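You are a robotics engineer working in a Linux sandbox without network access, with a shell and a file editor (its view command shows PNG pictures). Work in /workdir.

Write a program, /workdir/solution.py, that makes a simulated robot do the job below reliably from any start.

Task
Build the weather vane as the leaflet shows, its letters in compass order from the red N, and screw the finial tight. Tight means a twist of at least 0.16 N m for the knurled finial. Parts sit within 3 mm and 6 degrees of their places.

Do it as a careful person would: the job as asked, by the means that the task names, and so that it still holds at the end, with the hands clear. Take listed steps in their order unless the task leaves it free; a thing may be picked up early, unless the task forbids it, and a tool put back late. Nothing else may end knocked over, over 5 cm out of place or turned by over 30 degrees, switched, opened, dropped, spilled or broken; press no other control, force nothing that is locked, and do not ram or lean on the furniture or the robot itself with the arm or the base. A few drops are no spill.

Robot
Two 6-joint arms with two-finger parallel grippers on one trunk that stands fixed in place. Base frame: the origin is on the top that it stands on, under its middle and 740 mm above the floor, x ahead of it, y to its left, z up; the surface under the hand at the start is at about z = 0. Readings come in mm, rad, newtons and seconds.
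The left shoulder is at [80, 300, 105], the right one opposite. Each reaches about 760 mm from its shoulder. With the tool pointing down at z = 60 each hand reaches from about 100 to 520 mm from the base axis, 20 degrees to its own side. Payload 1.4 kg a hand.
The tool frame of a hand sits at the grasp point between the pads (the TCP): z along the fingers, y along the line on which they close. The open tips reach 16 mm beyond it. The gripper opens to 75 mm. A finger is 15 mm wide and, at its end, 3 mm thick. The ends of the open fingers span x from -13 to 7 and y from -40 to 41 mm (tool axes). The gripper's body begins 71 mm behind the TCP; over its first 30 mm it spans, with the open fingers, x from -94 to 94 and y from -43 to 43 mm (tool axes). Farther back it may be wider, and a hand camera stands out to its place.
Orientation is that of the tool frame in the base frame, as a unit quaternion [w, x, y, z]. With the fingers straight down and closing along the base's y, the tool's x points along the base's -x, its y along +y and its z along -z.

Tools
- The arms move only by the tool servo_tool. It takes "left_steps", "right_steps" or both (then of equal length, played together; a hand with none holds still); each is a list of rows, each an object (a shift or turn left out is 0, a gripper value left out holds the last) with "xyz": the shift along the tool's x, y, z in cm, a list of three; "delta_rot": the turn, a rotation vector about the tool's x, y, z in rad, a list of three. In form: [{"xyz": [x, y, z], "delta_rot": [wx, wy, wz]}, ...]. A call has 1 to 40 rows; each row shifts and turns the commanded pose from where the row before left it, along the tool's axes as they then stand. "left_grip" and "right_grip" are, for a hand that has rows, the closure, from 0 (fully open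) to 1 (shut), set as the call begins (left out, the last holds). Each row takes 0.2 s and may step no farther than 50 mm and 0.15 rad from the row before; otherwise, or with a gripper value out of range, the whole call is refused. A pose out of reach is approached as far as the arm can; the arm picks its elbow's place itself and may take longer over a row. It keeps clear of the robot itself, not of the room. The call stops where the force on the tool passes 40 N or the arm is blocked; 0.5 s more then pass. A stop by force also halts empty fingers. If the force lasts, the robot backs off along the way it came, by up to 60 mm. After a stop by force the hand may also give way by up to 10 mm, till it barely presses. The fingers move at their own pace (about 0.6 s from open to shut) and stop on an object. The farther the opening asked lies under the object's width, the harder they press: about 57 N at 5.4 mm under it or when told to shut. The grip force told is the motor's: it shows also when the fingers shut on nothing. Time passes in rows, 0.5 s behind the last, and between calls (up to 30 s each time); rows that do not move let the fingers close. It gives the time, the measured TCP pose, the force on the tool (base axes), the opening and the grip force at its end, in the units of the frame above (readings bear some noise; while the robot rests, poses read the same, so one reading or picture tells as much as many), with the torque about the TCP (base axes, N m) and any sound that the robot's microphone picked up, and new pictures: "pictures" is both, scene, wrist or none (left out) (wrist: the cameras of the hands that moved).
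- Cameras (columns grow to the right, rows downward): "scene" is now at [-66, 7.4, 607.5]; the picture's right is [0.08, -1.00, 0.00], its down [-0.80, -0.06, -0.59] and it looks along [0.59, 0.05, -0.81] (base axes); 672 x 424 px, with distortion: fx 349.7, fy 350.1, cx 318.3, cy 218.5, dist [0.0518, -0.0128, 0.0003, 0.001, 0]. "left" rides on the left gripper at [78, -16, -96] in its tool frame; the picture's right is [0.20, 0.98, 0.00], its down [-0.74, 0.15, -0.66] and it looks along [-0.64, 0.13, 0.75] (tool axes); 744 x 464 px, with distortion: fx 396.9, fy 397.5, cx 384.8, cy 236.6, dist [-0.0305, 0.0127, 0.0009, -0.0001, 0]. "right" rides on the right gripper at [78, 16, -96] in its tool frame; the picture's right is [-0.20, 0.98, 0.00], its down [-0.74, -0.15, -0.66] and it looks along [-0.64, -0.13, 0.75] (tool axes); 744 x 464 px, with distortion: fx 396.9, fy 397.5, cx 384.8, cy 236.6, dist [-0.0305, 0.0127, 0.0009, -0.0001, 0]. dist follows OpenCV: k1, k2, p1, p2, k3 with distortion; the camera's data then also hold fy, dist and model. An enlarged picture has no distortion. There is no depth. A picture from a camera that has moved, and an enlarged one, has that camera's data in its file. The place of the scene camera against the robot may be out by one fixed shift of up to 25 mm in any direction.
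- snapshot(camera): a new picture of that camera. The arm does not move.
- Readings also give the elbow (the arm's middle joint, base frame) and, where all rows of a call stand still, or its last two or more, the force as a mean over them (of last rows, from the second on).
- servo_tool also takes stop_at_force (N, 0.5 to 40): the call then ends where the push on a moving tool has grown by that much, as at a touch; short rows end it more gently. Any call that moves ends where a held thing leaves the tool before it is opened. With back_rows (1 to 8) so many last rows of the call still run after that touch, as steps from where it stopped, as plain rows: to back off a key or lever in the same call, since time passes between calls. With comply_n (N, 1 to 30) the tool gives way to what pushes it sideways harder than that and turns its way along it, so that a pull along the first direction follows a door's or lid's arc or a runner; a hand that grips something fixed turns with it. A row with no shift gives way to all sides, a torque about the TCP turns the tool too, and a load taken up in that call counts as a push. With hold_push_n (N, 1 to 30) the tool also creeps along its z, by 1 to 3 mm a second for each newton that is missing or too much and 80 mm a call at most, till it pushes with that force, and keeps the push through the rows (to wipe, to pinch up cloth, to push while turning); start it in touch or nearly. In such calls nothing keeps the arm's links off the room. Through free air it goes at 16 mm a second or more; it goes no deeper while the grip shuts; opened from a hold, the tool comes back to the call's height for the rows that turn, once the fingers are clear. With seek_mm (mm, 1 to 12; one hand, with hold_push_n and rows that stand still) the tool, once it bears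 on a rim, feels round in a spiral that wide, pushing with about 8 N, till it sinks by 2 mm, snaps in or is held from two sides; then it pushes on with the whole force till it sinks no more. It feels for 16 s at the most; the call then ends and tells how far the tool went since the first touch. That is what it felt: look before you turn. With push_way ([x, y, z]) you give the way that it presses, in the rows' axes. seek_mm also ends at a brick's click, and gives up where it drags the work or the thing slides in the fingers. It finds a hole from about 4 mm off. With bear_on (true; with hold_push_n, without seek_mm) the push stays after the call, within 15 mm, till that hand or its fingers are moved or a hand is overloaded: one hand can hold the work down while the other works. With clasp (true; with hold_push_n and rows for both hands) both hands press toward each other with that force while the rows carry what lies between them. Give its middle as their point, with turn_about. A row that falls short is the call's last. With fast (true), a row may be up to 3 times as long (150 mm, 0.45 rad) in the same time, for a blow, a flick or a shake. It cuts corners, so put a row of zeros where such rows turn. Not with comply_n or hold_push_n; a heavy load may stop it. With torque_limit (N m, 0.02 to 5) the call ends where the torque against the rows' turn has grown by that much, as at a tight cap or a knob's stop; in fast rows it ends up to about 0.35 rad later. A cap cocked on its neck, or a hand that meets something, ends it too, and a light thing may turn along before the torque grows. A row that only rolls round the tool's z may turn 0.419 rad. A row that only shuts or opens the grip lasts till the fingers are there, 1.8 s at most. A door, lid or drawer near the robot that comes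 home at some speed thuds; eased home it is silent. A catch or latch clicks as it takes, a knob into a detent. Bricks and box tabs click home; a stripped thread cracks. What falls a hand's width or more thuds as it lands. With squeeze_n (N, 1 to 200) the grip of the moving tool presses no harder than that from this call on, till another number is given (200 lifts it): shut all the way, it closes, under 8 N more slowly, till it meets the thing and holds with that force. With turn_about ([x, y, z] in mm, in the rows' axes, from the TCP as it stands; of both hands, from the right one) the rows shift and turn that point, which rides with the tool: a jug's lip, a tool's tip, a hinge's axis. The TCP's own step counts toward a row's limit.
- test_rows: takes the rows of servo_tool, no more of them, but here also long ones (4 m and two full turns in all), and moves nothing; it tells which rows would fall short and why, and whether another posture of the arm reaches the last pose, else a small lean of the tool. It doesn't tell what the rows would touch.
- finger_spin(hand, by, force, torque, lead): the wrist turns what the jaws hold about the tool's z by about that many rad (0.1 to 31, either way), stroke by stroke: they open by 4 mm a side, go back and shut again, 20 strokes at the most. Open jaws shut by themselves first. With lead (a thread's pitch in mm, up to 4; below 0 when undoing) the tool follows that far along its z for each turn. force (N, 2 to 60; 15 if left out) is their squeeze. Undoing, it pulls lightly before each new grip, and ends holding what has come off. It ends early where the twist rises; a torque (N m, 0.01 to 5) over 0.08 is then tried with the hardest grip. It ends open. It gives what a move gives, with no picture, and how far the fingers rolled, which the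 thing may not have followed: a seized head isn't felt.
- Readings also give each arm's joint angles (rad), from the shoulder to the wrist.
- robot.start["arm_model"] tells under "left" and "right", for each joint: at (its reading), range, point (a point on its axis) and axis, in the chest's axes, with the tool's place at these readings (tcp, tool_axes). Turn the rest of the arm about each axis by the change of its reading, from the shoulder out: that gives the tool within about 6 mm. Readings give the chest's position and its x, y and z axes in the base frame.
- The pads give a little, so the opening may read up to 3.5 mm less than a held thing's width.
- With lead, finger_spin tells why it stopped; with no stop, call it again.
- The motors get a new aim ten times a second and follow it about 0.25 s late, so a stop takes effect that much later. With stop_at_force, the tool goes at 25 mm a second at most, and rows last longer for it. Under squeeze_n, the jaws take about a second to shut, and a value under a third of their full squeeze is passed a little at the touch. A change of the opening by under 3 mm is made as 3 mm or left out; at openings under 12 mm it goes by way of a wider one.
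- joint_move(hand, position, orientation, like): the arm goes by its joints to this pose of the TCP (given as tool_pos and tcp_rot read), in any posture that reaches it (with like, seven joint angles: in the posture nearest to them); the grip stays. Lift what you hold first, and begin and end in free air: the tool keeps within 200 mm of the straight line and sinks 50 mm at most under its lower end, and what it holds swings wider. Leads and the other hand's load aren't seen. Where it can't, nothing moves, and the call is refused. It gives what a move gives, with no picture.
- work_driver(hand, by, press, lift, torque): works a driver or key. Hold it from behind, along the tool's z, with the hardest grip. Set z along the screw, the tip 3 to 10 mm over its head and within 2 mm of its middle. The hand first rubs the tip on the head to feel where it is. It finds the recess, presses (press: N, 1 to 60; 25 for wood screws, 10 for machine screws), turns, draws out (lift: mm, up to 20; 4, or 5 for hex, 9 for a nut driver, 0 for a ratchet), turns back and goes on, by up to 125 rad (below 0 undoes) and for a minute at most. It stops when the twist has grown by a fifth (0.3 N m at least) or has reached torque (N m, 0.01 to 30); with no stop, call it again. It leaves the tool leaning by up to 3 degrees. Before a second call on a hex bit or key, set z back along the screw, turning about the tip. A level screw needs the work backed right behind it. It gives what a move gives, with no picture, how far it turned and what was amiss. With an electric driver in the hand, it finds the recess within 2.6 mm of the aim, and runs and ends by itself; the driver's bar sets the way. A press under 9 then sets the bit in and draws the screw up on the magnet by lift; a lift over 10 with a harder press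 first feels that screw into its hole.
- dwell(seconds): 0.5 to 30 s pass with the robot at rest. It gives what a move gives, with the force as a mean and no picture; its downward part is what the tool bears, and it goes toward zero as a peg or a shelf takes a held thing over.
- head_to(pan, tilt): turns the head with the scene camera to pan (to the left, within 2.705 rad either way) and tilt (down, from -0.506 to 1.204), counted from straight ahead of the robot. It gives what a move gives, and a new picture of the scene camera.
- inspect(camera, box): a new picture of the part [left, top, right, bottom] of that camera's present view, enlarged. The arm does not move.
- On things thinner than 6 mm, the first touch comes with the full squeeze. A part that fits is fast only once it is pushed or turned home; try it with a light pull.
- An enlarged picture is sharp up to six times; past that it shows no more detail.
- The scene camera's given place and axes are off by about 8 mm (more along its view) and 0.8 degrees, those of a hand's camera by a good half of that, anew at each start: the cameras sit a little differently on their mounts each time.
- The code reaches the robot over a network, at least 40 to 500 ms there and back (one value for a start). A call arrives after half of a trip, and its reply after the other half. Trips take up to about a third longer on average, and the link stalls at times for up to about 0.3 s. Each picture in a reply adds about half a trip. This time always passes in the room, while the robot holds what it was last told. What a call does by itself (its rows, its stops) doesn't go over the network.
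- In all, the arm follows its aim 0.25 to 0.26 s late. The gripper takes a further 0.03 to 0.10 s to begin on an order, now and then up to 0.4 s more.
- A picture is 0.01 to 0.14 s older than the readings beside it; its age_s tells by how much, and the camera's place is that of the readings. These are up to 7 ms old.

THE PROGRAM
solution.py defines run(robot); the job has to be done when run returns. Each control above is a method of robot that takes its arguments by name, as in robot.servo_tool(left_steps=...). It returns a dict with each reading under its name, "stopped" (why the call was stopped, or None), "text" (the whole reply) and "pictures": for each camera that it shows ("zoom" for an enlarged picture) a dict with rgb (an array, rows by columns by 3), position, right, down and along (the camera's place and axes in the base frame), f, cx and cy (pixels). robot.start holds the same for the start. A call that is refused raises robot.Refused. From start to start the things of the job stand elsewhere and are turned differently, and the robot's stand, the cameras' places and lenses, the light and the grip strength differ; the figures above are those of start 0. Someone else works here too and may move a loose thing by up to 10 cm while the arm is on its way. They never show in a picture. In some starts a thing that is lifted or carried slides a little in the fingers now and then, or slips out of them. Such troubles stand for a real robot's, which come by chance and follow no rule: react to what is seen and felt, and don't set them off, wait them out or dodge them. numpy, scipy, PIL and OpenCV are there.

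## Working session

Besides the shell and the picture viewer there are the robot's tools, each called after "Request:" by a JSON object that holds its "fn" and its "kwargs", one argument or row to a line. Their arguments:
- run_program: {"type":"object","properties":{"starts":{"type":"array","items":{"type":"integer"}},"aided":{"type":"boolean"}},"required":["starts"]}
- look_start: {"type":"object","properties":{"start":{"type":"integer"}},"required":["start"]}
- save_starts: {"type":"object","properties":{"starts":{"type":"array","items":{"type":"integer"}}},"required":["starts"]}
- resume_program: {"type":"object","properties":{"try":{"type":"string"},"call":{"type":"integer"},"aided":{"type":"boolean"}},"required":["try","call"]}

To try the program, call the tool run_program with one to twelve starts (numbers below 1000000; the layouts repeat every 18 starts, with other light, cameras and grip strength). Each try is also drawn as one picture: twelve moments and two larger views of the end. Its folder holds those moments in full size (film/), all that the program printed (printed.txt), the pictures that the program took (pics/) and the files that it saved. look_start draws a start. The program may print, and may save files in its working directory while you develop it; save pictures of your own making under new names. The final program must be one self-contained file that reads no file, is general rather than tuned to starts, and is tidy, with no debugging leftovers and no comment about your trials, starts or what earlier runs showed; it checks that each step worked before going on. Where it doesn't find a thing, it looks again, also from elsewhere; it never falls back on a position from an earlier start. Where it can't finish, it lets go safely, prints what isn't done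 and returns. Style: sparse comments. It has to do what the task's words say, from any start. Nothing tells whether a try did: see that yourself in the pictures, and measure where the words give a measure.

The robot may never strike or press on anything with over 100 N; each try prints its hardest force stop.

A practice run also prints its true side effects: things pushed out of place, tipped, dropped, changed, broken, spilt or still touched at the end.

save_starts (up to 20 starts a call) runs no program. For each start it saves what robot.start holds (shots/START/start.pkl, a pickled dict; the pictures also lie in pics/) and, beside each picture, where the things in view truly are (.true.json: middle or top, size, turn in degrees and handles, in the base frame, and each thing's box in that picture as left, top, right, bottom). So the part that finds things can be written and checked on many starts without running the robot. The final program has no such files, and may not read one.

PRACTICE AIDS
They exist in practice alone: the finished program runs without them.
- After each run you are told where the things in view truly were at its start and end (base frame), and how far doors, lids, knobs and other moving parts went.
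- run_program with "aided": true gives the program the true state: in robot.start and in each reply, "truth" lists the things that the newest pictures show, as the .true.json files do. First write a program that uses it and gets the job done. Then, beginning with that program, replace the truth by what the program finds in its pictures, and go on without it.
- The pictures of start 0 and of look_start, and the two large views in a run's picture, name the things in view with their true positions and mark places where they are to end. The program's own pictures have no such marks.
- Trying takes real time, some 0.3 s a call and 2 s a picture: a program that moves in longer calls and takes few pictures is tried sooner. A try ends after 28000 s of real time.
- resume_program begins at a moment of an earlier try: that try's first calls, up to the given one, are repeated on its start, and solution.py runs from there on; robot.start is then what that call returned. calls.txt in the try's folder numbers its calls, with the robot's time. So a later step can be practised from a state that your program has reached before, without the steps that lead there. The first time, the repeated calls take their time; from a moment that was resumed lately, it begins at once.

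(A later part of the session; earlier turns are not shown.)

```bash
cd /workdir && cat src/e_fit.py src/f_rig.py
```

```text
# ---------------------------------------------------------------- fitting solids to pictures

class Frame:
    """A pose relative to a parent. With sigma (mm, then degrees; the parent's axes) a fit may move it."""

    def __init__(self, T, parent=None, sigma=None, solid=None):
        self.T, self.parent, self.solid = T, parent, solid
        self.expect(T, sigma)

    def expect(self, T, sigma):
        self.mean = T
        self.sigma = None if sigma is None else np.r_[sigma[:3], np.radians(sigma[3:])]

    def chain(self):
        return [self] + (self.parent.chain() if self.parent else [])

    def world(self):
        return self.parent.world() @ self.T if self.parent else self.T

    def offset(self):
        return np.r_[self.T[:3, 3] - self.mean[:3, 3], rotvec(self.T[:3, :3] @ self.mean[:3, :3].T)]


class View:
    """An undistorted picture, the frame of its camera, and the things that may block its sight."""

    def __init__(self, rgb, f, centre, frame, blockers=()):
        self.rgb, self.f, self.centre, self.frame = rgb, f, np.asarray(centre, float), frame
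        self.blockers = list(blockers)
        self.size = vec(rgb.shape[1], rgb.shape[0])
        self.smooth = cv2.GaussianBlur(rgb.astype(np.float32), (0, 0), 0.8)
        fine = np.linalg.norm(np.diff(self.smooth[::4], axis=1), axis=2)
        self.floor = max(1.2, 2.5 * float(np.median(fine)))
        self.maps = {}

    def pixels(self, C):
        return C[..., :2] / np.maximum(C[..., 2:], 1.0) * self.f + self.centre

    def project(self, P):
        return self.pixels(apply(inv(self.frame.world()), P))

    def ray(self, u):
        T = self.frame.world()
        return T[:3, 3], T[:3, :3] @ unit(np.r_[(np.asarray(u) - self.centre) / self.f, 1.0])

    def on_level(self, u, z):
        o, d = self.ray(u)
        return o + d * (z - o[2]) / d[2]

    def inside(self, u, border=3):
        return ((u >= border) & (u < self.size - border)).all(-1)

    def edge_maps(self, scale):
        """Edge strength in eight directions, shrunk by scale and spread by a pixel."""
        if scale not in self.maps:
            small = cv2.resize(self.smooth, None, fx=1 / scale, fy=1 / scale, interpolation=cv2.INTER_AREA)
            gx, gy = cv2.Sobel(small, cv2.CV_32F, 1, 0) / 8, cv2.Sobel(small, cv2.CV_32F, 0, 1) / 8
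            xx, xy, yy = (gx * gx).sum(2), (gx * gy).sum(2), (gy * gy).sum(2)
            g = np.sqrt(xx + yy)
            angle = 0.5 * np.arctan2(2 * xy, xx - yy)
            ridge = np.clip(g / (cv2.GaussianBlur(g, (0, 0), 2.0) + 0.5 * self.floor) - 0.7, 0, 1)
            strength = ridge * g / (g + 1.5 * self.floor)
            maps = [cv2.GaussianBlur(cv2.dilate(strength * np.cos(angle - k * PI / 8) ** 8, np.ones((2, 2))),
                                     (0, 0), 0.7) for k in range(8)]
            self.maps[scale] = np.stack(maps).astype(np.float32)
        return self.maps[scale]


class Outline:
    """The edge points of one body that one view can see."""

    def __init__(self, view, body, others=(), most=500, self_hiding=True):
        solid, W, cam = body.solid, body.world(), view.frame.world()
        M = inv(cam) @ W
        eye = inv(M)[:3, 3]
        i, rim = solid.edges_from(eye)
        C = apply(M, solid.P[i])
        u = view.pixels(C)
        t = view.pixels(C + solid.tangent[i] @ M[:3, :3].T * 0.1) - u
        span = np.linalg.norm(t, axis=1) * np.maximum(C[:, 2], 1.0) / view.f * 10
        k = np.nonzero(view.inside(u) & (C[:, 2] > 20) & (span > 0.3))[0]
        share = max(1.0, len(k) / most)
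        k = k[(np.arange(int(len(k) / share)) * share).astype(int)]
        self.whole = float((solid.length[i[k]] * span[k]).sum()) * share
        if self_hiding and len(k):
            k = k[~solid.hides(eye, solid.P[i[k]], solid.owner[i[k]])]
        for other, grow in [(b, 0.2) for b in others if b is not body] + view.blockers:
            if len(k) and other is not body:
                O = inv(other.world())
                k = k[~other.solid.hides(apply(O, cam[:3, 3]), apply(O @ W, solid.P[i[k]]), grow=grow)]
        self.view, self.body = view, body
        self.P, self.u, self.rim = solid.P[i[k]], u[k], rim[k]
        t = t[k] / np.linalg.norm(t[k], axis=1)[:, None]
        self.normal = np.c_[-t[:, 1], t[:, 0]]
        self.mm = C[k, 2] / view.f
        self.weight = solid.length[i[k]] * span[k] * share * np.where(self.rim, 1.0, 0.5)
        self.shift = np.zeros(2)

    def scores(self, scale, reach):
        """How well the outline lies on edges, for every shift of up to reach cells either way."""
        maps = self.view.edge_maps(scale)
        _, h, w = maps.shape
        k = np.round(np.arctan2(self.normal[:, 1], self.normal[:, 0]) / (PI / 8)).astype(int) % 8
        c = np.round((self.u + 0.5) / scale).astype(int)
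        d = np.arange(-reach, reach + 1)
        x, y = np.clip(c[:, :1] + d, 0, w - 1), np.clip(c[:, 1:] + d, 0, h - 1)
        found = maps.ravel()[((k * h)[:, None] + y)[:, :, None] * w + x[:, None, :]]
        return np.tensordot(self.weight.astype(np.float32), found, 1)

    def match(self, reach_mm):
        """Finds for each point the likeliest edge along its normal."""
        view, n = self.view, self.normal
        if not len(n):
            self.target, self.found = np.zeros(0), np.zeros(0)
            return
        reach = max(2.0, reach_mm / float(np.median(self.mm)))
        s = np.arange(-math.ceil(reach) - 2, math.ceil(reach) + 3, dtype=np.float32)
        t = np.c_[n[:, 1], -n[:, 0]]
        line = (self.u + self.shift)[:, None] + n[:, None] * s[:, None]

        def colours(side):
            grid = (line + t[:, None] * side).astype(np.float32)
            return cv2.remap(view.smooth, grid[..., 0], grid[..., 1], cv2.INTER_LINEAR, borderMode=cv2.BORDER_REPLICATE)

        a, b, c = colours(-1.5), colours(0.0), colours(1.5)
        mean = (a + b + c) / 3
        g = np.linalg.norm(mean[:, 2:] - mean[:, :-2], axis=2) / 2
        across = np.linalg.norm(a - c, axis=2)[:, 2:-2] / 3
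        lo, mid, hi = g[:, :-2], g[:, 1:-1], g[:, 2:]
        peak = (mid >= lo) & (mid > hi) & (mid > view.floor) & (across < 0.55 * mid + 0.3 * view.floor)
        worth = peak * mid / (mid + 4 * view.floor) * np.exp(-(s[2:-2] / reach) ** 2)
        r, j = np.arange(len(n)), worth.argmax(1)
        lo, mid, hi = lo[r, j], mid[r, j], hi[r, j]
        fine = np.clip(0.5 * (lo - hi) / np.minimum(lo - 2 * mid + hi, -1e-6), -0.5, 0.5)
        self.target = ((self.u + self.shift) * n).sum(1) + s[2:-2][j] + fine
        self.found = peak[r, j] * mid / (mid + 1.5 * view.floor)

    def misses(self):
        """Distances (mm) from the matched edges, with the points and their gradients in the world."""
        cam = self.view.frame.world()
        X = apply(self.body.world(), self.P)
        C = apply(inv(cam), X)
        r = ((self.view.pixels(C) * self.normal).sum(1) - self.target) * self.mm
        g = np.c_[self.normal, -(self.normal * C[:, :2]).sum(1) / C[:, 2]]
        return r, X, g @ cam[:3, :3].T

    def support(self):
        """The share of the outline that lies on an edge."""
        if not len(self.P):
            return 0.0
        r = self.misses()[0]
        good = (self.found > 0) * np.exp(-(r / (0.3 + 0.9 * self.mm)) ** 4)
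        return float((good * self.weight).sum() / self.weight.sum())


class Fit:
    """Moves the free frames till the edges of the bodies lie on the edges in the views."""

    def __init__(self, views, bodies, search=0.0, reaches=(2.5, 1.8, 1.2, 0.8, 0.6), most=500, pairs=None, others=()):
        self.bodies = bodies
        self.pairs = pairs or [(v, b) for v in views for b in bodies]
        frames = [f for v, b in self.pairs for f in v.frame.chain() + b.chain() if f.sigma is not None]
        self.frames = list(dict.fromkeys(frames))
        for k, reach in enumerate(reaches):
            self.outlines = [Outline(v, b, list(bodies) + list(others), most) for v, b in self.pairs]
            if k == 0 and search:
                self.find_shifts(search)
            for o in self.outlines:
                o.match(reach)
            if k == 0 and search:
                self.step(None)
            for _ in range(3):
                self.step(reach)

    def find_shifts(self, search):
        """Bodies that can only move together against a camera are looked for together."""
        groups = {}
        for o in self.outlines:
            if len(o.P) > 5:
                apart = set(o.view.frame.chain()) ^ set(o.body.chain())
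                loose = frozenset(f for f in apart if f.sigma is not None and f.sigma[:3].max() > 1.5)
                if loose:
                    groups.setdefault((o.view, loose), []).append(o)
        for group in groups.values():
            mm = float(np.median(np.concatenate([o.mm for o in group])))
            scale = int(np.clip(round(max(0.55, search / 25) / mm), 1, 6))
            reach = max(2, int(search / mm / scale))
            d = np.arange(-reach, reach + 1)
            total = sum(o.scores(scale, reach) for o in group) * (1 - 0.12 * (d ** 2 + d[:, None] ** 2) / reach ** 2)
            y, x = np.unravel_index(total.argmax(), total.shape)
            for o in group:
                o.shift = vec(d[x], d[y]) * scale

    def step(self, reach):
        n = 6 * len(self.frames)
        H, b = np.zeros((n, n)), np.zeros(n)
        worlds = [f.world() for f in self.frames]
        for o in self.outlines:
            if not len(o.P):
                continue
            r, X, g = o.misses()
            w = o.weight * o.found / 12.0 / (0.1 ** 2 + (0.35 * o.mm) ** 2)
            if reach:
                w = w / (1 + (r / (0.25 * reach + 0.4 * o.mm)) ** 2) ** 2
            J = np.zeros((len(r), n))
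            for k, (f, W) in enumerate(zip(self.frames, worlds)):
                sign = (f in o.body.chain()) - (f in o.view.frame.chain())
                if sign:
                    J[:, 6 * k:6 * k + 3] = sign * g @ W[:3, :3]
                    J[:, 6 * k + 3:6 * k + 6] = sign * np.cross(X - W[:3, 3], g) @ W[:3, :3]
            H += J.T @ (J * w[:, None])
            b += J.T @ (w * r)
        for k, f in enumerate(self.frames):
            A = np.kron(np.eye(2), f.T[:3, :3]) / f.sigma[:, None]
            H[6 * k:6 * k + 6, 6 * k:6 * k + 6] += A.T @ A
            b[6 * k:6 * k + 6] += A.T @ (f.offset() / f.sigma)
        self.H = H
        if n:
            d = -np.linalg.solve(H, b)
            for k, f in enumerate(self.frames):
                f.T = f.T @ pose(d[6 * k:6 * k + 3], rot(d[6 * k + 3:6 * k + 6]))

    def support(self, body=None, view=None):
        chosen = [o for o in self.outlines if body in (None, o.body) and view in (None, o.view)]
        total = sum(o.weight.sum() for o in chosen)
        return sum(o.support() * o.weight.sum() for o in chosen) / total if total else 0.0

    def seen(self, body=None, view=None):
        """Length (mm) of outline in sight."""
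        return sum(o.weight.sum() for o in self.outlines if body in (None, o.body) and view in (None, o.view))

    def doubt(self, body, point, against=None):
        """Covariance of where a point of a body lies, in the world or against another frame."""
        X = apply(body.world(), point)
        J = np.zeros((3, len(self.H)))
        for k, f in enumerate(self.frames):
            sign = (f in body.chain()) - (against is not None and f in against.chain())
            W = f.world()
            J[:, 6 * k:6 * k + 3] = sign * W[:3, :3]
            J[:, 6 * k + 3:6 * k + 6] = sign * np.cross(W[:3, :3].T, X - W[:3, 3]).T
        return J @ np.linalg.solve(self.H, J.T)


# ---------------------------------------------------------------- driving the robot

class Trouble(Exception):
    """A step did not work out."""


FRICTION = vec(9, 20, 22, 23, 15, 13) / 1000
OPEN = 75.0
LINKS = [Solid([lathe([(r, -r), (r, length + r * 0.8)], 10)], step=200) for r, length in ((50, UPPER), (50, FORE), (42, WRIST), (45, 55))]


def camera_pose(picture):
    U, _, V = np.linalg.svd(np.c_[picture['right'], picture['down'], picture['along']])
    return pose(picture['position'], U @ V)


def frame_along(a, b):
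    z = unit(b - a)
    x = unit(np.cross(z, (0.3, 0.5, 0.81)))
    return pose(a, np.c_[x, np.cross(z, x), z])


class Arm:
    """One arm. Postures given to it are true ones; it allows for its own reading error and for joint friction."""

    def __init__(self, rig, hand):
        self.rig, self.hand = rig, hand
        self.frame = Frame(pose())
        self.fingers = [Frame(pose(), self.frame, solid=FINGERS[s]) for s in (1, -1)]
        self.body = Frame(pose(), self.frame, solid=BODIES[hand])
        self.links = [Frame(pose(), solid=s) for s in LINKS]
        self.errors, self.held = [], None
        self.lag, self.way = {1: FRICTION.copy(), -1: -FRICTION}, np.zeros(6)
        self.update()
        self.order = self.read.copy()
        self.mount = Frame(inv(fk(hand, self.read)) @ camera_pose(rig.robot.start['pictures'][hand]), self.frame)

    def update(self):
        reply, hand, s = self.rig.reply, self.hand, SIDE[self.hand]
        a = reply[hand + '_joint angles']
        T = fk(hand, vec(-s * a[0], a[1], a[3], a[4], -s * (a[5] - PI / 2), -s * a[6]))
        self.read = ik(hand, pose(reply[hand + '_tool_pos'], T[:3, :3]))
        self.opening = float(reply[hand + '_gripper_width'])
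        self.q = self.read + self.error(self.read)
        shoulder, elbow, wrist, H, self.frame.T = arm_points(hand, self.q)
        self.frame.expect(self.frame.T, None)
        for finger, side in zip(self.fingers, (1, -1)):
            finger.T = pose((0, side * self.opening / 2, 0))
        joints = [shoulder, elbow, wrist, H[:3, 3], apply(H, (-55, 0, 0))]
        for link, a, b in zip(self.links, joints, joints[1:]):
            link.T = frame_along(a, b)

    def error(self, q):
        """True minus read joint angles, from the nearest postures at which the hand's camera told them."""
        if not self.errors:
            return np.zeros_like(q)
        at, error = map(np.array, zip(*self.errors))
        w = 1 / (((q[..., None, :] - at) ** 2).sum(-1) + 1e-3) ** 2
        return w @ error / (w.sum(-1, keepdims=True) + 0.3)

    def learn(self):
        """Takes the fitted pose of the hand as the true one."""
        self.errors = [e for e in self.errors if norm(e[0] - self.read) > 0.3]
        self.errors.append((self.read, ik(self.hand, self.frame.T) - self.read))
        self.update()

    def orders(self, path, speed):
        """Joint orders, one a row, that lead through the true postures of path."""
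        path = np.array(path)
        path = np.vstack([self.read, path - self.error(path - self.error(path))])
        dense = np.vstack([path[:1]] + [joint_line(a, b, 3.0)[1:] for a, b in zip(path, path[1:])])
        T = fk(self.hand, dense)
        steps = np.maximum(np.linalg.norm(np.diff(T[:, :3, 3], axis=0), axis=1), 230 * np.linalg.norm(np.diff(dense, axis=0), axis=1))
        along = np.r_[0, np.cumsum(steps + 1e-6)]
        n = int(along[-1] / (0.2 * speed) * 1.2) + 2
        pace = np.minimum(np.minimum(np.arange(1, n + 1) / 2, np.arange(n, 0, -1) / 3.5), 1)
        at = np.r_[0, np.cumsum(pace)] / pace.sum() * along[-1]
        Q = np.array([np.interp(at, along, column) for column in dense.T]).T
        out, mark = [], Q[0]
        for k in range(1, n + 1):
            ahead = Q[min(n, k + 1)] - mark
            moving = abs(ahead) > 0.003
            self.way = np.where(moving, np.sign(ahead), self.way)
            mark = np.where(moving, Q[k], mark)
            out.append(Q[k] + np.where(self.way > 0, self.lag[1], np.where(self.way < 0, self.lag[-1], 0)))
        return out, Q

    def rows(self, orders):
        """Rows that take the commanded pose through joint orders, within the limits of a row."""
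        rows = []
        for q in orders:
            shift, turn = apart(fk(self.hand, self.order), fk(self.hand, q))
            T = fk(self.hand, np.linspace(self.order, q, int(max(shift / 46, turn / 0.14)) + 2))
            rows += [{'xyz': (d[:3, 3] / 10).tolist(), 'delta_rot': rotvec(d[:3, :3]).tolist()} for d in inv(T[:-1]) @ T[1:]]
            self.order = q
        return rows

    def send(self, rows, **options):
        for k in range(0, len(rows), 40):
            self.rig.call('servo_tool', **{self.hand + '_steps': rows[k:k + 40]}, **options)
            if self.rig.reply['stopped']:
                self.order, self.way = self.read.copy(), np.zeros(6)
                raise Trouble(f"the {self.hand} arm was stopped: {self.rig.reply['stopped']}")

    def follow(self, path, speed=160.0, free=True, **options):
        orders, Q = self.orders(path, speed)
        self.send(self.rows(orders), **options)
        if free:
            sure = (Q[-1] - Q[max(0, len(Q) - 7)]) * self.way > 0.015
            for way, lag in self.lag.items():
                lag += 0.6 * np.clip(self.order - self.read - lag, -0.012, 0.012) * (sure & (self.way == way))

    def line(self, *poses):
        """Postures along straight lines from where the hand is through poses."""
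        poses = (self.frame.T,) + poses
        steps = [between(A, B, int(max(np.divide(apart(A, B), (8, 0.04)))) + 1)[1:] for A, B in zip(poses, poses[1:])]
        return ik(self.hand, np.concatenate(steps))

    def grip(self, opening, squeeze=200.0):
        self.send([{'xyz': [0, 0, 0]}] * (1 if opening else 3), squeeze_n=squeeze, **{self.hand + '_grip': float(np.clip(1 - opening / OPEN, 0, 1))})


class Rig:
    """The robot's arms and cameras."""

    def __init__(self, robot):
        self.robot, self.reply = robot, robot.start
        self.arms = {hand: Arm(self, hand) for hand in SIDE}
        self.lenses = {name: dict(robot.start['pictures'][name]) for name in ('scene', 'left', 'right')}
        self.head = Frame(camera_pose(self.lenses['scene']))
        self.scene = Frame(pose(), self.head)

    def call(self, tool, **arguments):
        reply = getattr(self.robot, tool)(**arguments)
        if 'left_tool_pos' in reply:
            self.reply = reply
            for arm in self.arms.values():
                arm.update()
        return reply

    def turn_head(self, pan, tilt):
        self.head.T = camera_pose(self.call('head_to', pan=pan, tilt=tilt)['pictures']['scene'])

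    def frame_of(self, camera):
        return self.scene if camera == 'scene' else self.arms[camera].mount

    def pixels(self, camera, P):
        """Where points of the world fall in a camera's plain picture."""
        lens, C = self.lenses[camera], apply(inv(self.frame_of(camera).world()), P)
        x = C[..., :2] / np.maximum(C[..., 2:], 10.0)
        r2 = np.minimum((x * x).sum(-1, keepdims=True), 2.0)
        return x * (1 + lens['dist'][0] * r2 + lens['dist'][1] * r2 ** 2) * lens['f'] + (lens['cx'], lens['cy'])

    def size(self, camera):
        return vec(*self.lenses[camera]['rgb'].shape[1::-1])

    def enlarge(self, camera, middle, half):
        """The view of a box about a pixel, at least half pixels wide and high to either side."""
        size = self.size(camera)
        half = size * np.clip((half / size).max(), 1 / 12, 0.5)
        middle = np.clip(middle, half, size - half)
        picture = self.call('inspect', camera=camera, box=[int(round(x)) for x in (*(middle - half), *(middle + half))])['pictures']['zoom']
        blockers = []
        for hand, arm in self.arms.items():
            blockers += [(f, 1.0) for f in arm.fingers] if hand == camera else [(f, 2.0) for f in arm.fingers + [arm.body] + arm.links]
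        return View(picture['rgb'], picture['f'], (picture['cx'], picture['cy']), self.frame_of(camera), blockers)

    def look(self, camera, P, spare):
        """The view that just takes in points, with some mm to spare."""
        u = np.clip(self.pixels(camera, P), 0, self.size(camera))
        distance = np.linalg.norm(P - self.frame_of(camera).world()[:3, 3], axis=1).min()
        return self.enlarge(camera, (u.min(0) + u.max(0)) / 2, np.ptp(u, axis=0) / 2 + spare / distance * self.lenses[camera]['f'])
```

```bash
cd /workdir && cat src/g_find.py dev/d4.py dev/e7.py
```

```text
# ---------------------------------------------------------------- finding things

FLAT = (15, 15, 0.7, 0.4, 0.4, 15)
LOOSE = (15, 15, 5, 20, 20, 20)
WIDE_REACHES = (6, 4.5, 3, 2, 1.4, 1.0)


class Thing(Frame):
    def __init__(self, kind, T):
        super().__init__(T, solid=kind.solid)
        self.kind, self.quality = kind, 0.0

    def balls(self):
        return np.c_[apply(self.world(), self.kind.balls[:, :3]), self.kind.balls[:, 3]]

    def middle(self):
        return apply(self.world(), self.solid.centre)

    def attach(self, parent):
        self.T, self.parent = self.world() if parent is None else inv(parent.world()) @ self.world(), parent
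        self.expect(self.T, None)


def resting(kind, R, place):
    """The pose with attitude R that touches the table and has its middle over a place."""
    P = kind.solid.points @ R.T
    return pose(np.r_[(place - R @ kind.solid.centre)[:2], -P[:, 2].min()], R)


def stitch(views, f=1000.0):
    """One view from several enlargements of the same camera."""
    low = np.min([-v.centre / v.f for v in views], 0) * f
    size = (np.max([(v.size - 1 - v.centre) / v.f for v in views], 0) * f - low).astype(int)
    rgb = np.zeros((size[1], size[0], 3), np.uint8)
    for v in views:
        k = f / v.f
        cv2.warpAffine(v.rgb, np.c_[k * np.eye(2), -k * v.centre - low], tuple(size), rgb, cv2.INTER_LINEAR, cv2.BORDER_TRANSPARENT)
    return View(rgb, f, -low, views[0].frame, views[0].blockers)


class Sight:
    """A view of the table, with its pixels sorted by their colour against the table's."""

    def __init__(self, view, wall):
        self.view = view
        log = np.log(view.smooth + 8)
        small = cv2.resize(log, None, fx=1 / 8, fy=1 / 8, interpolation=cv2.INTER_AREA)
        y, x = np.indices(small.shape[:2]) * 8.0 + 3.5
        T = view.frame.world()
        rays = np.dstack([(np.dstack([x, y]) - view.centre) / view.f, np.ones_like(x)]) @ T[:3, :3].T
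        P = T[:3, 3] - rays * T[2, 3] / np.minimum(rays[..., 2:], -0.01)
        table = (P[..., 0] > 20) & (P[..., 0] < wall + 25) & (abs(P[..., 1]) < 590)
        pixels = small[table] if table.any() else small.reshape(-1, 3)
        level = np.median(pixels[pixels.sum(1) >= np.percentile(pixels.sum(1), 40)], 0) + 0 * small
        for tolerance in (0.2, 0.12, 0.08, 0.06):
            d = small - level
            bare = ((abs(d.mean(2)) < tolerance) & (np.ptp(d, axis=2) < 0.6 * tolerance) & table).astype(np.float32)
            level = (cv2.GaussianBlur(bare[..., None] * small, (0, 0), 9) + 0.003 * level) / (cv2.GaussianBlur(bare, (0, 0), 9)[..., None] + 0.003)
        size = log.shape[1::-1]
        r, g, b = np.moveaxis(log - cv2.resize(level.astype(np.float32), size), 2, 0)
        light, red, yellow = (r + g) / 2, r - g, g - b
        warm = red - 0.15 * yellow
        self.table = cv2.resize(table.astype(np.uint8), size) & (view.rgb.max(2) > 0)
        self.colours = {'dark': (light < -0.85) & (abs(red) < 0.3) & (yellow < 0.9), 'green': (light < -0.5) & (red < -0.07),
                        'red': red > 0.8, 'copper': (warm > 0.32) & (red < 0.85), 'brass': (yellow > 0.55) & (warm < 0.11) & (red > 0.08) & (light > -1.3),
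                        'wood': (yellow > 0.18) & (abs(warm - 0.2) < 0.09) & (light > -1.4),
                        'steel': (yellow + 0.3 * light < -0.065) & (light > -1.1) & (abs(red) < 0.13)}

    def mask(self, balls, spare=1.5):
        out = np.zeros(self.table.shape, np.uint8)
        C = apply(inv(self.view.frame.world()), balls[:, :3])
        for u, z, r in zip(self.view.pixels(C), C[:, 2], balls[:, 3]):
            if z > 2 * r and abs(u).max() < 1e4:
                cv2.circle(out, (int(u[0]), int(u[1])), int((r + spare) / z * self.view.f) + 1, 1, -1)
        return out > 0

    def mm(self, u):
        return norm(self.view.on_level(u, 15) - self.view.frame.world()[:3, 3]) / self.view.f

    def seeds(self, free, blur, count):
        """The middles of the largest patches in a mask."""
        mm = 4 * self.mm(self.view.size / 2)
        density = cv2.GaussianBlur(cv2.resize(free.astype(np.float32), None, fx=0.25, fy=0.25, interpolation=cv2.INTER_AREA), (0, 0), blur / mm)
        peaks = np.argwhere((density >= ndimage.maximum_filter(density, int(2.5 * blur / mm) | 1)) & (density > 0.1))
        return [p[::-1] * 4.0 + 1.5 for p in sorted(peaks, key=lambda p: -density[tuple(p)])[:count]]

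    def fill(self, thing, others=()):
        """The share of a thing's visible body that has its colour."""
        P, eye = apply(thing.world(), core_of(thing.kind)), self.view.frame.world()[:3, 3]
        seen = self.view.inside(self.view.project(P))
        for other in list(others) + [f for f, _ in self.view.blockers]:
            O = inv(other.world())
            seen &= ~other.solid.hides(apply(O, eye), apply(O, P), grow=0.5)
        u = self.view.project(P[seen]).round().astype(int)
        return float(self.colours[thing.kind.colour][u[:, 1], u[:, 0]].mean()) if len(u) else 0.0

    def guesses(self, kind, seed, free, attitudes):
        """The poses near a seed, one for each of the best attitudes, whose body lies on its colour and outline on edges."""
        view, mm, size = self.view, self.mm(seed), kind.solid.radius
        yaws = np.arange(0, 2 * PI, min(0.26, 8 / size))
        poses = []
        for R in attitudes:
            T = resting(kind, R, np.zeros(3))
            place = view.on_level(seed, apply(T, kind.solid.centre)[2]) * (1, 1, 0)
            upright = abs(R[2, 2]) > 0.999
            poses.append(pose(place, rz(yaws[yaws < (kind.period if upright else 2 * PI)])) @ T)
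        poses = np.concatenate(poses)
        scale = max(1, round(max(1.3, size / 45) / mm))
        reach = int(min(0.75 * size, 60) / mm / scale) + 2
        paint = cv2.resize(free.astype(np.float32), None, fx=1 / scale, fy=1 / scale, interpolation=cv2.INTER_AREA)
        cells = ((view.project(apply(poses, core_of(kind))) + 0.5) / scale).astype(int)

        def painted(cells, d, paint):
            x = np.clip(cells[..., :1] + d, 0, paint.shape[1] - 1)
            y = np.clip(cells[..., 1:] + d, 0, paint.shape[0] - 1)
            return paint[y[..., None], x[..., None, :]].mean(-3)

        d = np.arange(-reach, reach + 1)
        soft = cv2.GaussianBlur(paint, (0, 0), 1.2)
        rough = np.concatenate([painted(cells[k:k + 200], d[::3], soft).max((1, 2)) for k in range(0, len(cells), 200)])
        found = []
        for k in np.argsort(-rough)[:70]:
            thing = Thing(kind, poses[k])
            outline = Outline(view, thing, most=140)
            if len(outline.P) > 10:
                score = outline.scores(scale, reach) / outline.weight.sum() + 0.35 * painted(cells[k], d, paint)
                y, x = np.unravel_index(score.argmax(), score.shape)
                middle = thing.middle()
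                shift = view.on_level(view.project(middle) + vec(d[x], d[y]) * scale, middle[2]) - middle
                found.append((score.max(), shifted(poses[k], shift)))
        return [T for _, T in sorted(found, key=lambda f: -f[0])]

    def judge(self, thing, others, sigma, reaches=WIDE_REACHES):
        """Fits a thing to the view and rates the result."""
        pivot = Frame(pose(thing.middle()), sigma=sigma)
        thing.attach(pivot)
        near = [o for o in others if o is not thing]
        fit = Fit([self.view], [thing], reaches=reaches, most=160, others=near)
        thing.attach(None)
        outline = fit.outlines[0]
        shown = outline.weight.sum() / max(outline.whole, 1.0)
        thing.quality = fit.support() * min(1.0, 0.6 + 0.65 * self.fill(thing, near)) * min(1.0, 0.4 + 2 * shown)
        return thing

    def best(self, kind, seed, free, others, leaning):
        attitudes, sigma, tries = (kind.leans, LOOSE, 10) if leaning else (kind.rests, FLAT if kind not in (FISH, CUP) else (15, 15, 1.5, 3, 3, 15), 6)
        guesses = self.guesses(kind, seed, free, attitudes)[:tries] if attitudes else []
        return max((self.judge(Thing(kind, T), others, sigma) for T in guesses), key=lambda t: t.quality, default=None)

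    def hunt(self, kinds, known, hidden, least=0.6):
        """Looks for things of one colour among the patches that no known thing explains; best matches first."""
        kinds, found, tried = list(kinds), [], {}
        colour = self.colours[kinds[0].colour] & (self.table > 0)
        blur = min(35.0, max(7.0, min(k.solid.radius for k in kinds) / 4))
        for leaning, good in ((False, 0.8), (True, least)):
            while kinds:
                known_here = [t.balls() for t in known + found if t.kind.colour != 'wood' or t.kind.colour == kinds[0].colour]
                free = colour & ~self.mask(np.vstack([hidden] + known_here))
                options = []
                for seed in self.seeds(free, blur, len(kinds) + 3):
                    near = [t for t in known + found if norm(self.view.project(t.middle()) - seed) * self.mm(seed) < t.solid.radius + 140]
                    for kind in set(kinds):
                        for way in {False, leaning}:
                            key = (kind, way, *(seed // 8), len(near))
                            if key not in tried:
                                tried[key] = self.best(kind, seed, free, near, way)
                            if tried[key] and self.fill_left(tried[key], free) > 0.25:
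                                options.append((tried[key].quality + 0.04 * (not way), tried[key]))
                rating, thing = max(options, key=lambda o: o[0], default=(0, None))
                if rating < good:
                    break
                found.append(thing)
                kinds.remove(thing.kind)
        return found

    def fill_left(self, thing, free):
        u = np.clip(self.view.project(apply(thing.world(), core_of(thing.kind))), 0, self.view.size - 1).astype(int)
        return free[u[:, 1], u[:, 0]].mean()


def core_of(kind):
    """Some points spread through the body of a kind."""
    balls = kind.balls[kind.balls[:, 2] < 60]
    return balls[np.linspace(0, len(balls) - 1, min(len(balls), 40)).astype(int), :3]


def find_wall(view):
    """How far ahead the table ends."""
    x, y = grid(np.arange(560, 1000, 4.0), np.linspace(-420, -60, 13))
    u = np.clip(view.project(np.c_[x, y, 0 * x]), 0, view.size - 1).astype(int)
    level = np.median(view.smooth[u[:, 1], u[:, 0], 2].reshape(-1, 13), 1)
    return float(x[::13][np.argmax(level[:-3] - level[3:]) + 1])


def find_leaflet(view, wall):
    found = []
    for x, y, yaw in zip(*grid(wall - vec(200, 260), np.arange(-450, 560, 80), np.arange(-15, 16, 3) * DEG)):
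        thing = Thing(LEAFLET, pose((x, y, 0), rz(yaw)))
        outline = Outline(view, thing, most=150, self_hiding=False)
        if len(outline.P) > 10:
            score = outline.scores(2, 12)
            j, i = np.unravel_index(score.argmax(), score.shape)
            middle = thing.middle()
            thing.T = shifted(thing.T, view.on_level(view.project(middle) + vec(i - 12, j - 12) * 2, middle[2]) - middle)
            found.append((score.max(), thing))
    best = [t for _, t in sorted(found, key=lambda f: -f[0])[:8]]
    for thing in best:
        thing.expect(thing.T, (30, 30, 2, 0.3, 2, 8))
        thing.quality = Fit([view], [thing], reaches=(14, 10, 7, 5, 3), most=200).support()
        thing.expect(thing.T, None)
    return max(best, key=lambda t: t.quality)


def letters_in(sight, T):
    """The letters that stand in the sockets of a rack at pose T."""
    options = [(sight.judge(Thing(kind, T @ pose(seat, ry(0.04))), [], (2, 2, 1.5, 2, 2, 2), WIDE_REACHES[1:]), k)
               for kind in LETTERS for k, seat in enumerate(RACK_SEATS)]
    found = {}
    for thing, k in sorted(options, key=lambda o: -o[0].quality):
        if thing.quality > 0.55 and k not in found and all(t.kind is not thing.kind for t in found.values()):
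            found[k] = thing
    return list(found.values())


def find_racks(sight, known, hidden):
    """Both racks, and the letters in the one that holds them."""
    racks = sight.hunt([CUP_RACK, CUP_RACK], known, hidden, 0.4)
    options = [(letters_in(sight, T), T, rack) for rack in racks for T in (rack.T, rack.T @ pose(R=rz(PI)))]
    letters, T, rack = max(options, key=lambda o: sum(t.quality for t in o[0]), default=([], None, None))
    if letters:
        racks[racks.index(rack)] = sight.judge(Thing(LETTER_RACK, T), letters, FLAT)
    return racks + letters


def calibrate_scene(view, things):
    """Corrects the scene camera by the arms' base plates and by things that stand flat on the table."""
    plates = [Frame(pose(BASE[hand]), sigma=(30, 30, 0.1, 0.1, 0.1, 2), solid=BASE_PLATE) for hand in SIDE]
    for plate_frame in plates:
        Fit([view], [plate_frame], search=45, reaches=(3, 2, 1.5))
    for thing in things:
        thing.expect(pose(thing.T[:3, 3] * (1, 1, 0), rz(heading(thing.T[:3, 0]))), (40, 40, 0.3, 0.1, 0.1, 10))
    view.frame.expect(pose(), (15, 15, 15, 1, 1, 1))
    for slack in (8, 2, 0.5):
        for plate_frame in plates:
            plate_frame.expect(plate_frame.mean, (slack, slack, 0.1, 0.1, 0.1, slack / 4))
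        Fit([view], plates + things, reaches=(3, 1.5), most=200)
    for frame in things + [view.frame]:
        frame.expect(frame.T, None)
exec(open('/workdir/dev/vis.py').read())
cams=pickle.load(open('dev/cams.pkl','rb'))
ims=[]
HID=np.vstack([POLE[:2]]+[beads(BASE[h]+(0,s*y,0),BASE[h]+(0,s*y,0)+(0,0,z),r) for h,s in SIDE.items() for y,z,r in ((-70,1,48),(0,160,62),(60,260,70))])
for k in map(int,sys.argv[1:]):
    t0=time.time()
    d=pickle.load(open(f'sv/{k}.pkl','rb')); p=d['full']['pictures']['scene']
    head=Frame(camera_pose(p)); cam=Frame(pose(),head); v=stitch0(d['tiles'],cam)
    Km=np.array([[p['f'],0,p['cx']],[0,p['fy'],p['cy']],[0,0,1]]); ov=View(cv2.undistort(p['rgb'],Km,np.array(p['dist'])),p['f'],(p['cx'],p['cy']),cam)
    s=Sight(v,760); free=s.colours['green']&(s.table>0)
    seed=s.seeds(free,30,1)[0]
    foot=Thing(FOOT,pose(v.on_level(seed,12)*(1,1,0))); foot.expect(foot.T,(30,30,20,1.2,1.2,1))
    F=Fit([v],[foot],search=20,reaches=WIDE_REACHES); foot.quality=F.support()
    calibrate_scene(v,[foot])
    wall=find_wall(ov); s=Sight(v,wall); known=[foot,find_leaflet(ov,wall)]
    known+=find_racks(s,known,HID)
    t1=time.time()
    for kinds in ([HUB4,LONG_SLEEVE,LONG_SLEEVE],[FISH],[FINIAL,BRASS_SLEEVE],[HUB3,CUP,CUP,CUP]):
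        known+=s.hunt(kinds,known,HID)
    calibrate_scene(v,[t for t in known if t.kind in (FOOT,HUB3,HUB4,LONG_SLEEVE,BRASS_SLEEVE,LETTER_RACK,CUP_RACK) and t.T[2,2]>0.999 and t.quality>0.7])
    for t in known[2:]:
        if t.T[2,2]<0.999 or t.kind in LETTERS: s.judge(t,known,(5,5,2,3,3,3),(3,2,1.4,1))
    tr=truth_of(k); out=[]
    for t in known:
        c=t.middle(); e=min([(norm(c[:2]-x['centre'][:2]),x) for x in tr if t.kind.name in x['name']] or [(-1,None)],key=lambda a:a[0])
        out.append(f"{t.kind.name[:5]} {t.quality:.2f}"+(f"/{e[0]:.0f}" if e[0]>2.5 else ''))
    print(k,len(known),'wall',wall,f'{t1-t0:.0f}+{time.time()-t1:.0f}s',' '.join(out),flush=True)
    pickle.dump((wall,cam.world(),[(t.kind.name,t.world(),t.quality) for t in known]),open(f'sv/found{k}.pkl','wb'))
    ims.append(draw(v,known)[:,200:1800])
mont(ims[:2],1,sc=0.9)
import pickle
def run(robot):
    rig=Rig(robot); out={'start':robot.start,'fing':[]}
    for hand,arm in rig.arms.items():
        arm.follow([vec(arm.q[0],-0.35,1.7,1.25,0,0)],200)
        print(hand,'lag',np.round((arm.order-arm.read)*1000),arm.way)
        arm.follow([vec(-0.3*SIDE[hand],-0.2,1.9,1.3,0,0)],200)
        for w in (75,30,0):
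            arm.grip(w)
            v=rig.look(hand,apply(arm.frame.T,[(x,y,z) for x in (-10,7) for y in (-w/2-5,w/2+5) for z in (-15,16)]),8)
            out['fing'].append((hand,arm.opening,arm.mount.T,v.rgb,v.f,v.centre))
        arm.grip(75)
        arm.follow([vec(1.0*SIDE[hand],-0.3,1.5,1.3,0,0),vec(1.75*SIDE[hand],0.1,1.15,1.35,0,0)],200)
        print(hand,'lag',np.round((arm.order-arm.read)*1000),arm.way, rig.reply['time_s'])
    rig.turn_head(0.0,0.9)
    out['full']=rig.reply; out['tiles']=[]
    P=np.array([(x,y,0) for x in (50,680) for y in (-540,540)])
    u=np.clip(rig.pixels('scene',P),0,rig.size('scene')); lo,hi=u.min(0),u.max(0)
    half=rig.size('scene')/2*rig.lenses['scene']['f']/1150
    n=np.ceil((hi-lo)/(2*half-12)).astype(int); print(lo,hi,n)
    for y in np.linspace(lo[1]+half[1],hi[1]-half[1],n[1]):
        for x in np.linspace(lo[0]+half[0],hi[0]-half[0],n[0]):
            v=rig.enlarge('scene',vec(x,y),half); out['tiles'].append((v.rgb,v.f,v.centre))
    pickle.dump(out,open('survey.pkl','wb'))
```

```bash
cd /workdir && cat dev/vis.py dev/xlib.py build.sh; ls runs | tail -30; ls; ls start0/pics
```

```text
import os; os.environ["OMP_NUM_THREADS"]="1"; os.environ["OPENBLAS_NUM_THREADS"]="1"
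import sys,pickle,glob,time,json,os
for f in sorted(glob.glob('/workdir/src/*.py')):
    if os.environ.get('UPTO','z')>=os.path.basename(f)[0]: exec(compile(open(f).read(),f,'exec'))
exec(open('/workdir/dev/xlib.py').read())
np.set_printoptions(linewidth=200,suppress=True,precision=2)
def draw(view,bodies,sc=1.0,gam=0.8,fit=None):
    im=cv2.resize((255*(view.rgb[:,:,::-1]/255.)**gam).astype(np.uint8),None,fx=sc,fy=sc,interpolation=cv2.INTER_CUBIC)
    for b in bodies:
        o=Outline(view,b,bodies,3000); o.match(0.6)
        if not len(o.P): continue
        r=o.misses()[0]; good=(o.found>0)&(abs(r)<0.3+0.9*o.mm)
        for u,g in zip(o.u,good):
            cv2.circle(im,tuple(np.int32(((u+0.5)*sc-0.5)*8)),6,(0,200,0) if g else (255,0,255),-1,cv2.LINE_AA,3)
    return im
def mont(ims,cols,path='/tmp/m.png',sc=1.0):
    ims=[cv2.resize(i,None,fx=sc,fy=sc,interpolation=cv2.INTER_AREA) if sc!=1 else i for i in ims]
    h=max(i.shape[0] for i in ims);w=max(i.shape[1] for i in ims)
    W=np.zeros((h*((len(ims)+cols-1)//cols),w*cols,3),np.uint8)
    for j,i in enumerate(ims): W[(j//cols)*h:(j//cols)*h+i.shape[0],(j%cols)*w:(j%cols)*w+i.shape[1]]=i
    cv2.imwrite(path,W)
def ortho(C):
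    C=C.copy(); U,_,V=np.linalg.svd(C[:3,:3]); C[:3,:3]=U@V; return C
def rectify(view,O,A,B,ra,rb,s=5,grid=10,gam=0.55):
    a=np.arange(ra[0],ra[1],1/s);b=np.arange(rb[1],rb[0],-1/s)
    P=O+a[None,:,None]*A+b[:,None,None]*B
    u=view.project(P).astype(np.float32)
    im=cv2.remap((255*(view.rgb[:,:,::-1]/255.)**gam).astype(np.uint8),u[...,0],u[...,1],cv2.INTER_CUBIC)
    ov=im.copy()
    for v in range(int(np.ceil(ra[0]/grid))*grid,int(ra[1]),grid):
        x=int((v-ra[0])*s);cv2.line(ov,(x,0),(x,9999),(0,0,255) if v==0 else (255,200,0),1);cv2.putText(im,str(v),(x+1,10),0,0.35,(0,0,255));cv2.putText(ov,str(v),(x+1,10),0,0.35,(0,0,255))
    for v in range(int(np.ceil(rb[0]/grid))*grid,int(rb[1]),grid):
        y=int((rb[1]-v)*s);cv2.line(ov,(0,y),(9999,y),(0,0,255) if v==0 else (255,200,0),1);cv2.putText(im,str(v),(1,y-1),0,0.35,(0,0,255));cv2.putText(ov,str(v),(1,y-1),0,0.35,(0,0,255))
    return cv2.addWeighted(im,0.6,ov,0.4,0)
def zview(z,frame=None): return View(z['rgb'],z['f'],(z['cx'],z['cy']),frame or Frame(ortho(cam_of(z))))
def stitch0(tiles,frame,f=1000.0):
    lo=np.min([(-c)/ff for rgb,ff,c in tiles],0)*f; hi=np.max([(vec(*rgb.shape[1::-1])-1-c)/ff for rgb,ff,c in tiles],0)*f
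    size=np.floor(hi-lo).astype(int); out=np.zeros((size[1],size[0],3),np.uint8)
    for rgb,ff,c in tiles:
        k=f/ff; M=np.array([[k,0,-c[0]*k-lo[0]],[0,k,-c[1]*k-lo[1]]])
        cv2.warpAffine(rgb,M,tuple(size),out,cv2.INTER_LINEAR,cv2.BORDER_TRANSPARENT)
    return View(out,f,-lo,frame)
def truth_of(k):
    T={}
    for src in [pickle.load(open(f'sv/{k}.pkl','rb'))['full']['truth'],pickle.load(open(f'survey/{k}.pkl','rb'))[2]['truth']]+[json.load(open(f))['things'] for f in glob.glob(f'shots/{k}/pics/*.true.json')]:
        for t in src: T.setdefault((t['name'],round(t['centre'][0]/6),round(t['centre'][1]/6)),t)
    return list(T.values())
def tune(p,st,cost,n=8):
    p=np.array(p,float); st=np.array(st,float); best=cost(p)
    for it in range(n):
        for j in range(len(p)):
            for s in (1,-1):
                moved=False
                while st[j]:
                    q=p.copy(); q[j]+=s*st[j]; c=cost(q)
                    if c<best-1e-4: p,best,moved=q,c,True
                    else: break
                if moved: break
        best=cost(p); st*=0.75
    print(round(best,4),p,flush=True); return p
def miss_cost(F,cap=1.0):
    return np.mean([np.average(np.where(o.found>0,np.minimum(abs(o.misses()[0]),cap),cap),weights=o.weight) for o in F.outlines if len(o.P)])
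import pickle, time
VERB=0
def qR(q): return Rot.from_quat([q[1],q[2],q[3],q[0]]).as_matrix()
D=math.radians
class X:
    def __init__(s,robot):
        s.robot=robot; s.r=robot.start; s.cmd={h:s.T(h) for h in SIDE}; s.log=[]
    def T(s,h): return pose(s.r[h+'_tool_pos'],qR(s.r[h+'_tcp_rot']))
    def rows(s,path):
        out=[]
        for A,B in zip(path,path[1:]):
            d=inv(A)@B
            out.append({'xyz':[float(v) for v in d[:3,3]/10],'delta_rot':[float(v) for v in rotvec(d[:3,:3])]})
        return out
    def jpath(s,h,A,B):
        qa,qb=ik(h,A),ik(h,B)
        for n in range(1,200):
            P=[fk(h,qa+(qb-qa)*i/n) for i in range(n+1)]
            if all(norm((inv(a)@b)[:3,3])<45 and norm(rotvec((inv(a)@b)[:3,:3]))<0.14 for a,b in zip(P,P[1:])): return P
    def lpath(s,A,B,step=40):
        rv=rotvec(A[:3,:3].T@B[:3,:3]); n=int(max(1,np.ceil(norm(B[:3,3]-A[:3,3])/step),np.ceil(norm(rv)/0.13)))
        return [pose(A[:3,3]+(B[:3,3]-A[:3,3])*i/n,A[:3,:3]@rot(rv*i/n)) for i in range(n+1)]
    def show(s,h,B,tag=''):
        T=s.T(h)
        print(tag,h,np.round(B[:3,3]),'err',np.round(T[:3,3]-B[:3,3],1),np.round(np.degrees(rotvec(T[:3,:3]@B[:3,:3].T)),1),'F',s.r[h+'_ft_force'],'w',s.r[h+'_gripper_width'],s.r['stopped'],s.r['time_s'],[l for l in s.r['text'].split('\n') if 'reach' in l or 'sound' in l or 'heard' in l])
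    def go(s,h,B,joint=True,frm='cmd',step=40,**k):
        A=s.cmd[h] if frm=='cmd' else s.T(h)
        R=s.rows(s.jpath(h,A,B) if joint else s.lpath(A,B,step))
        while R:
            s.r=s.robot.servo_tool(**{h+'_steps':R[:40]},**k); R=R[40:]
        s.cmd[h]=B
        if VERB or s.r["stopped"]: s.show(h,B)
def cam_of(p):
    return pose(p['position'],np.array([p['right'],p['down'],p['along']]).T)
def zoom_at(x,cam,pic,P,half):
    c=apply(inv(cam_of(pic)),P); u=cv2.projectPoints(c[None],np.zeros(3),np.zeros(3),np.array([[pic['f'],0,pic['cx']],[0,pic['fy'],pic['cy']],[0,0,1]]),pic['dist'])[0].ravel()
    H,W=pic['rgb'].shape[:2]
    w=max(half/c[2]*pic['f'],H/12)*W/H; h=w*H/W
    u[0]=np.clip(u[0],w,W-w);u[1]=np.clip(u[1],h,H-h)
    return x.robot.inspect(camera=cam,box=[int(u[0]-w),int(u[1]-h),int(u[0]+w),int(u[1]+h)])
CAMT={h:pose([78,-16*SIDE[h],-96],np.array([unit([0.2*SIDE[h],0.98,0]),unit([-0.74,0.15*SIDE[h],-0.66]),unit([-0.64,0.13*SIDE[h],0.75])]).T) for h in SIDE}
def look_pose(h,P,daz,lean,zt):
    P=np.array(P,float); b=P-base_of(h); az=math.atan2(b[1],b[0])+daz
    R=tool_rot(az,lean); C=CAMT[h]; d=R@C[:3,:3]@unit([0,-0.3,1]); c=R@C[:3,3]
    t=(P[2]-zt-c[2])/d[2]
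    return pose(P-d*t-c,R)
def qread(r,h):
    a=r[h+'_joint angles']; s=SIDE[h]
    return vec(-s*a[0],a[1],a[3],a[4],-s*(a[5]-math.pi/2),-s*a[6])
#!/bin/bash
cd /workdir; cat src/*.py "$@" > solution.py
010_start4
010_start5
010_start6
010_start7
010_start8
010_start9
011_start12
011_start13
011_start14
011_start15
011_start16
011_start17
012_start18
013_start19
013_start20
013_start21
013_start22
013_start23
013_start24
013_start25
013_start26
013_start27
014_start28
014_start29
014_start30
014_start31
014_start32
014_start33
014_start34
014_start35
build.sh
dev
pics
runs
shots
solution.py
src
start0
survey
sv
000_left.json
000_left.png
000_right.json
000_right.png
000_scene.json
000_scene.png
```

View /workdir/start0/pics/000_scene.png

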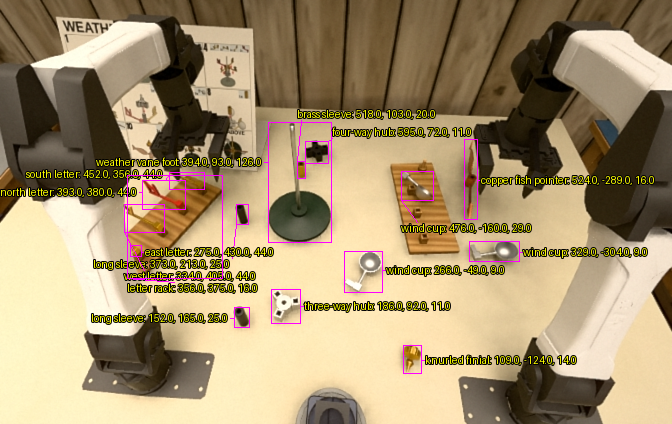

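```bash
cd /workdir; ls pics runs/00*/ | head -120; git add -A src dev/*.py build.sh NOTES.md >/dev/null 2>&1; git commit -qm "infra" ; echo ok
```

```text
pics:

runs/002_start0/:
film
film.png
pics
printed.txt
solution.py

runs/003_start0/:
calls.txt
film
film.png
pics
printed.txt
solution.py

runs/004_start0/:
calls.txt
film
film.png
pics
printed.txt
solution.py

runs/005_start4/:
calls.txt
film
film.png
g0.pkl
g1.pkl
g2.pkl
g3.pkl
g4.pkl
g5.pkl
g6.pkl
pics
printed.txt
solution.py

runs/006_start4/:
calls.txt
film
film.png
pics
printed.txt
solution.py
v_E_left_1.png
v_E_left_2.png
v_E_left_3.png
v_N_left_1.png
v_N_left_2.png
v_N_left_3.png
v_S_left_1.png
v_S_left_2.png
v_S_left_3.png
v_W_left_1.png
v_W_left_2.png
v_W_left_3.png
v_brass_right_1.png
v_brass_right_2.png
v_brass_right_3.png
v_cup_left_1.png
v_cup_left_2.png
v_cup_left_3.png
v_cup_right_1.png
v_cup_right_2.png
v_cup_right_3.png
v_finial_right_1.png
v_finial_right_2.png
v_fish_right_1.png
v_fish_right_2.png
v_fish_right_3.png
v_foot_left_1.png
v_foot_right_1.png
v_hub3_left_1.png
v_hub3_left_2.png
v_hub3_left_3.png
v_hub4_right_1.png
v_hub4_right_2.png
v_hub4_right_3.png
v_sleeve_left_1.png
v_sleeve_left_2.png
v_sleeve_left_3.png
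v_top_left_1.png
v_top_right_1.png
v_top_right_2.png
views.pkl

runs/007_start4/:
calls.txt
film
film.png
log.pkl
pics
printed.txt
solution.py

runs/007_start6/:
calls.txt
film
film.png
log.pkl
pics
printed.txt
solution.py

runs/008_start6/:
calls.txt
film
film.png
pics
printed.txt
solution.py

runs/009_start6/:
calls.txt
film
film.png
log.pkl
okbash: git: command not found
```

```bash
cd /workdir && ls runs/003_start0/pics runs/004_start0/pics | head -50; mkdir -p bak; cp -r src bak/src0
```

```text
runs/003_start0/pics:
000_left.json
000_left.png
000_right.json
000_right.png
000_scene.json
000_scene.png
006_scene.json
006_scene.png
007_zoom.json
007_zoom.png
008_zoom.json
008_zoom.png
009_zoom.json
009_zoom.png
010_zoom.json
010_zoom.png
011_zoom.json
011_zoom.png
012_zoom.json
012_zoom.png
013_zoom.json
013_zoom.png
014_scene.json
014_scene.png

runs/004_start0/pics:
000_left.json
000_left.png
000_right.json
000_right.png
000_scene.json
000_scene.png
028_scene.json
028_scene.png
029_zoom.json
029_zoom.png
030_zoom.json
030_zoom.png
031_zoom.json
031_zoom.png
032_zoom.json
032_zoom.png
033_zoom.json
033_zoom.png
034_zoom.json
034_zoom.png
035_scene.json
035_scene.png
```

View /workdir/runs/004_start0/pics/029_zoom.png

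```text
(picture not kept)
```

View /workdir/runs/004_start0/pics/028_scene.png

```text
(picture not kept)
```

```bash
cd /workdir && python3 -c "
import cv2,numpy as np
ims=[cv2.imread(f'runs/004_start0/pics/0{k}_zoom.png') for k in (30,31,32,33,34)]
ims.append(ims[0]*0)
cv2.imwrite('/tmp/m.png',np.vstack([np.hstack(ims[:2]),np.hstack(ims[2:4]),np.hstack(ims[4:])]))"
```

```text
(no output)
```

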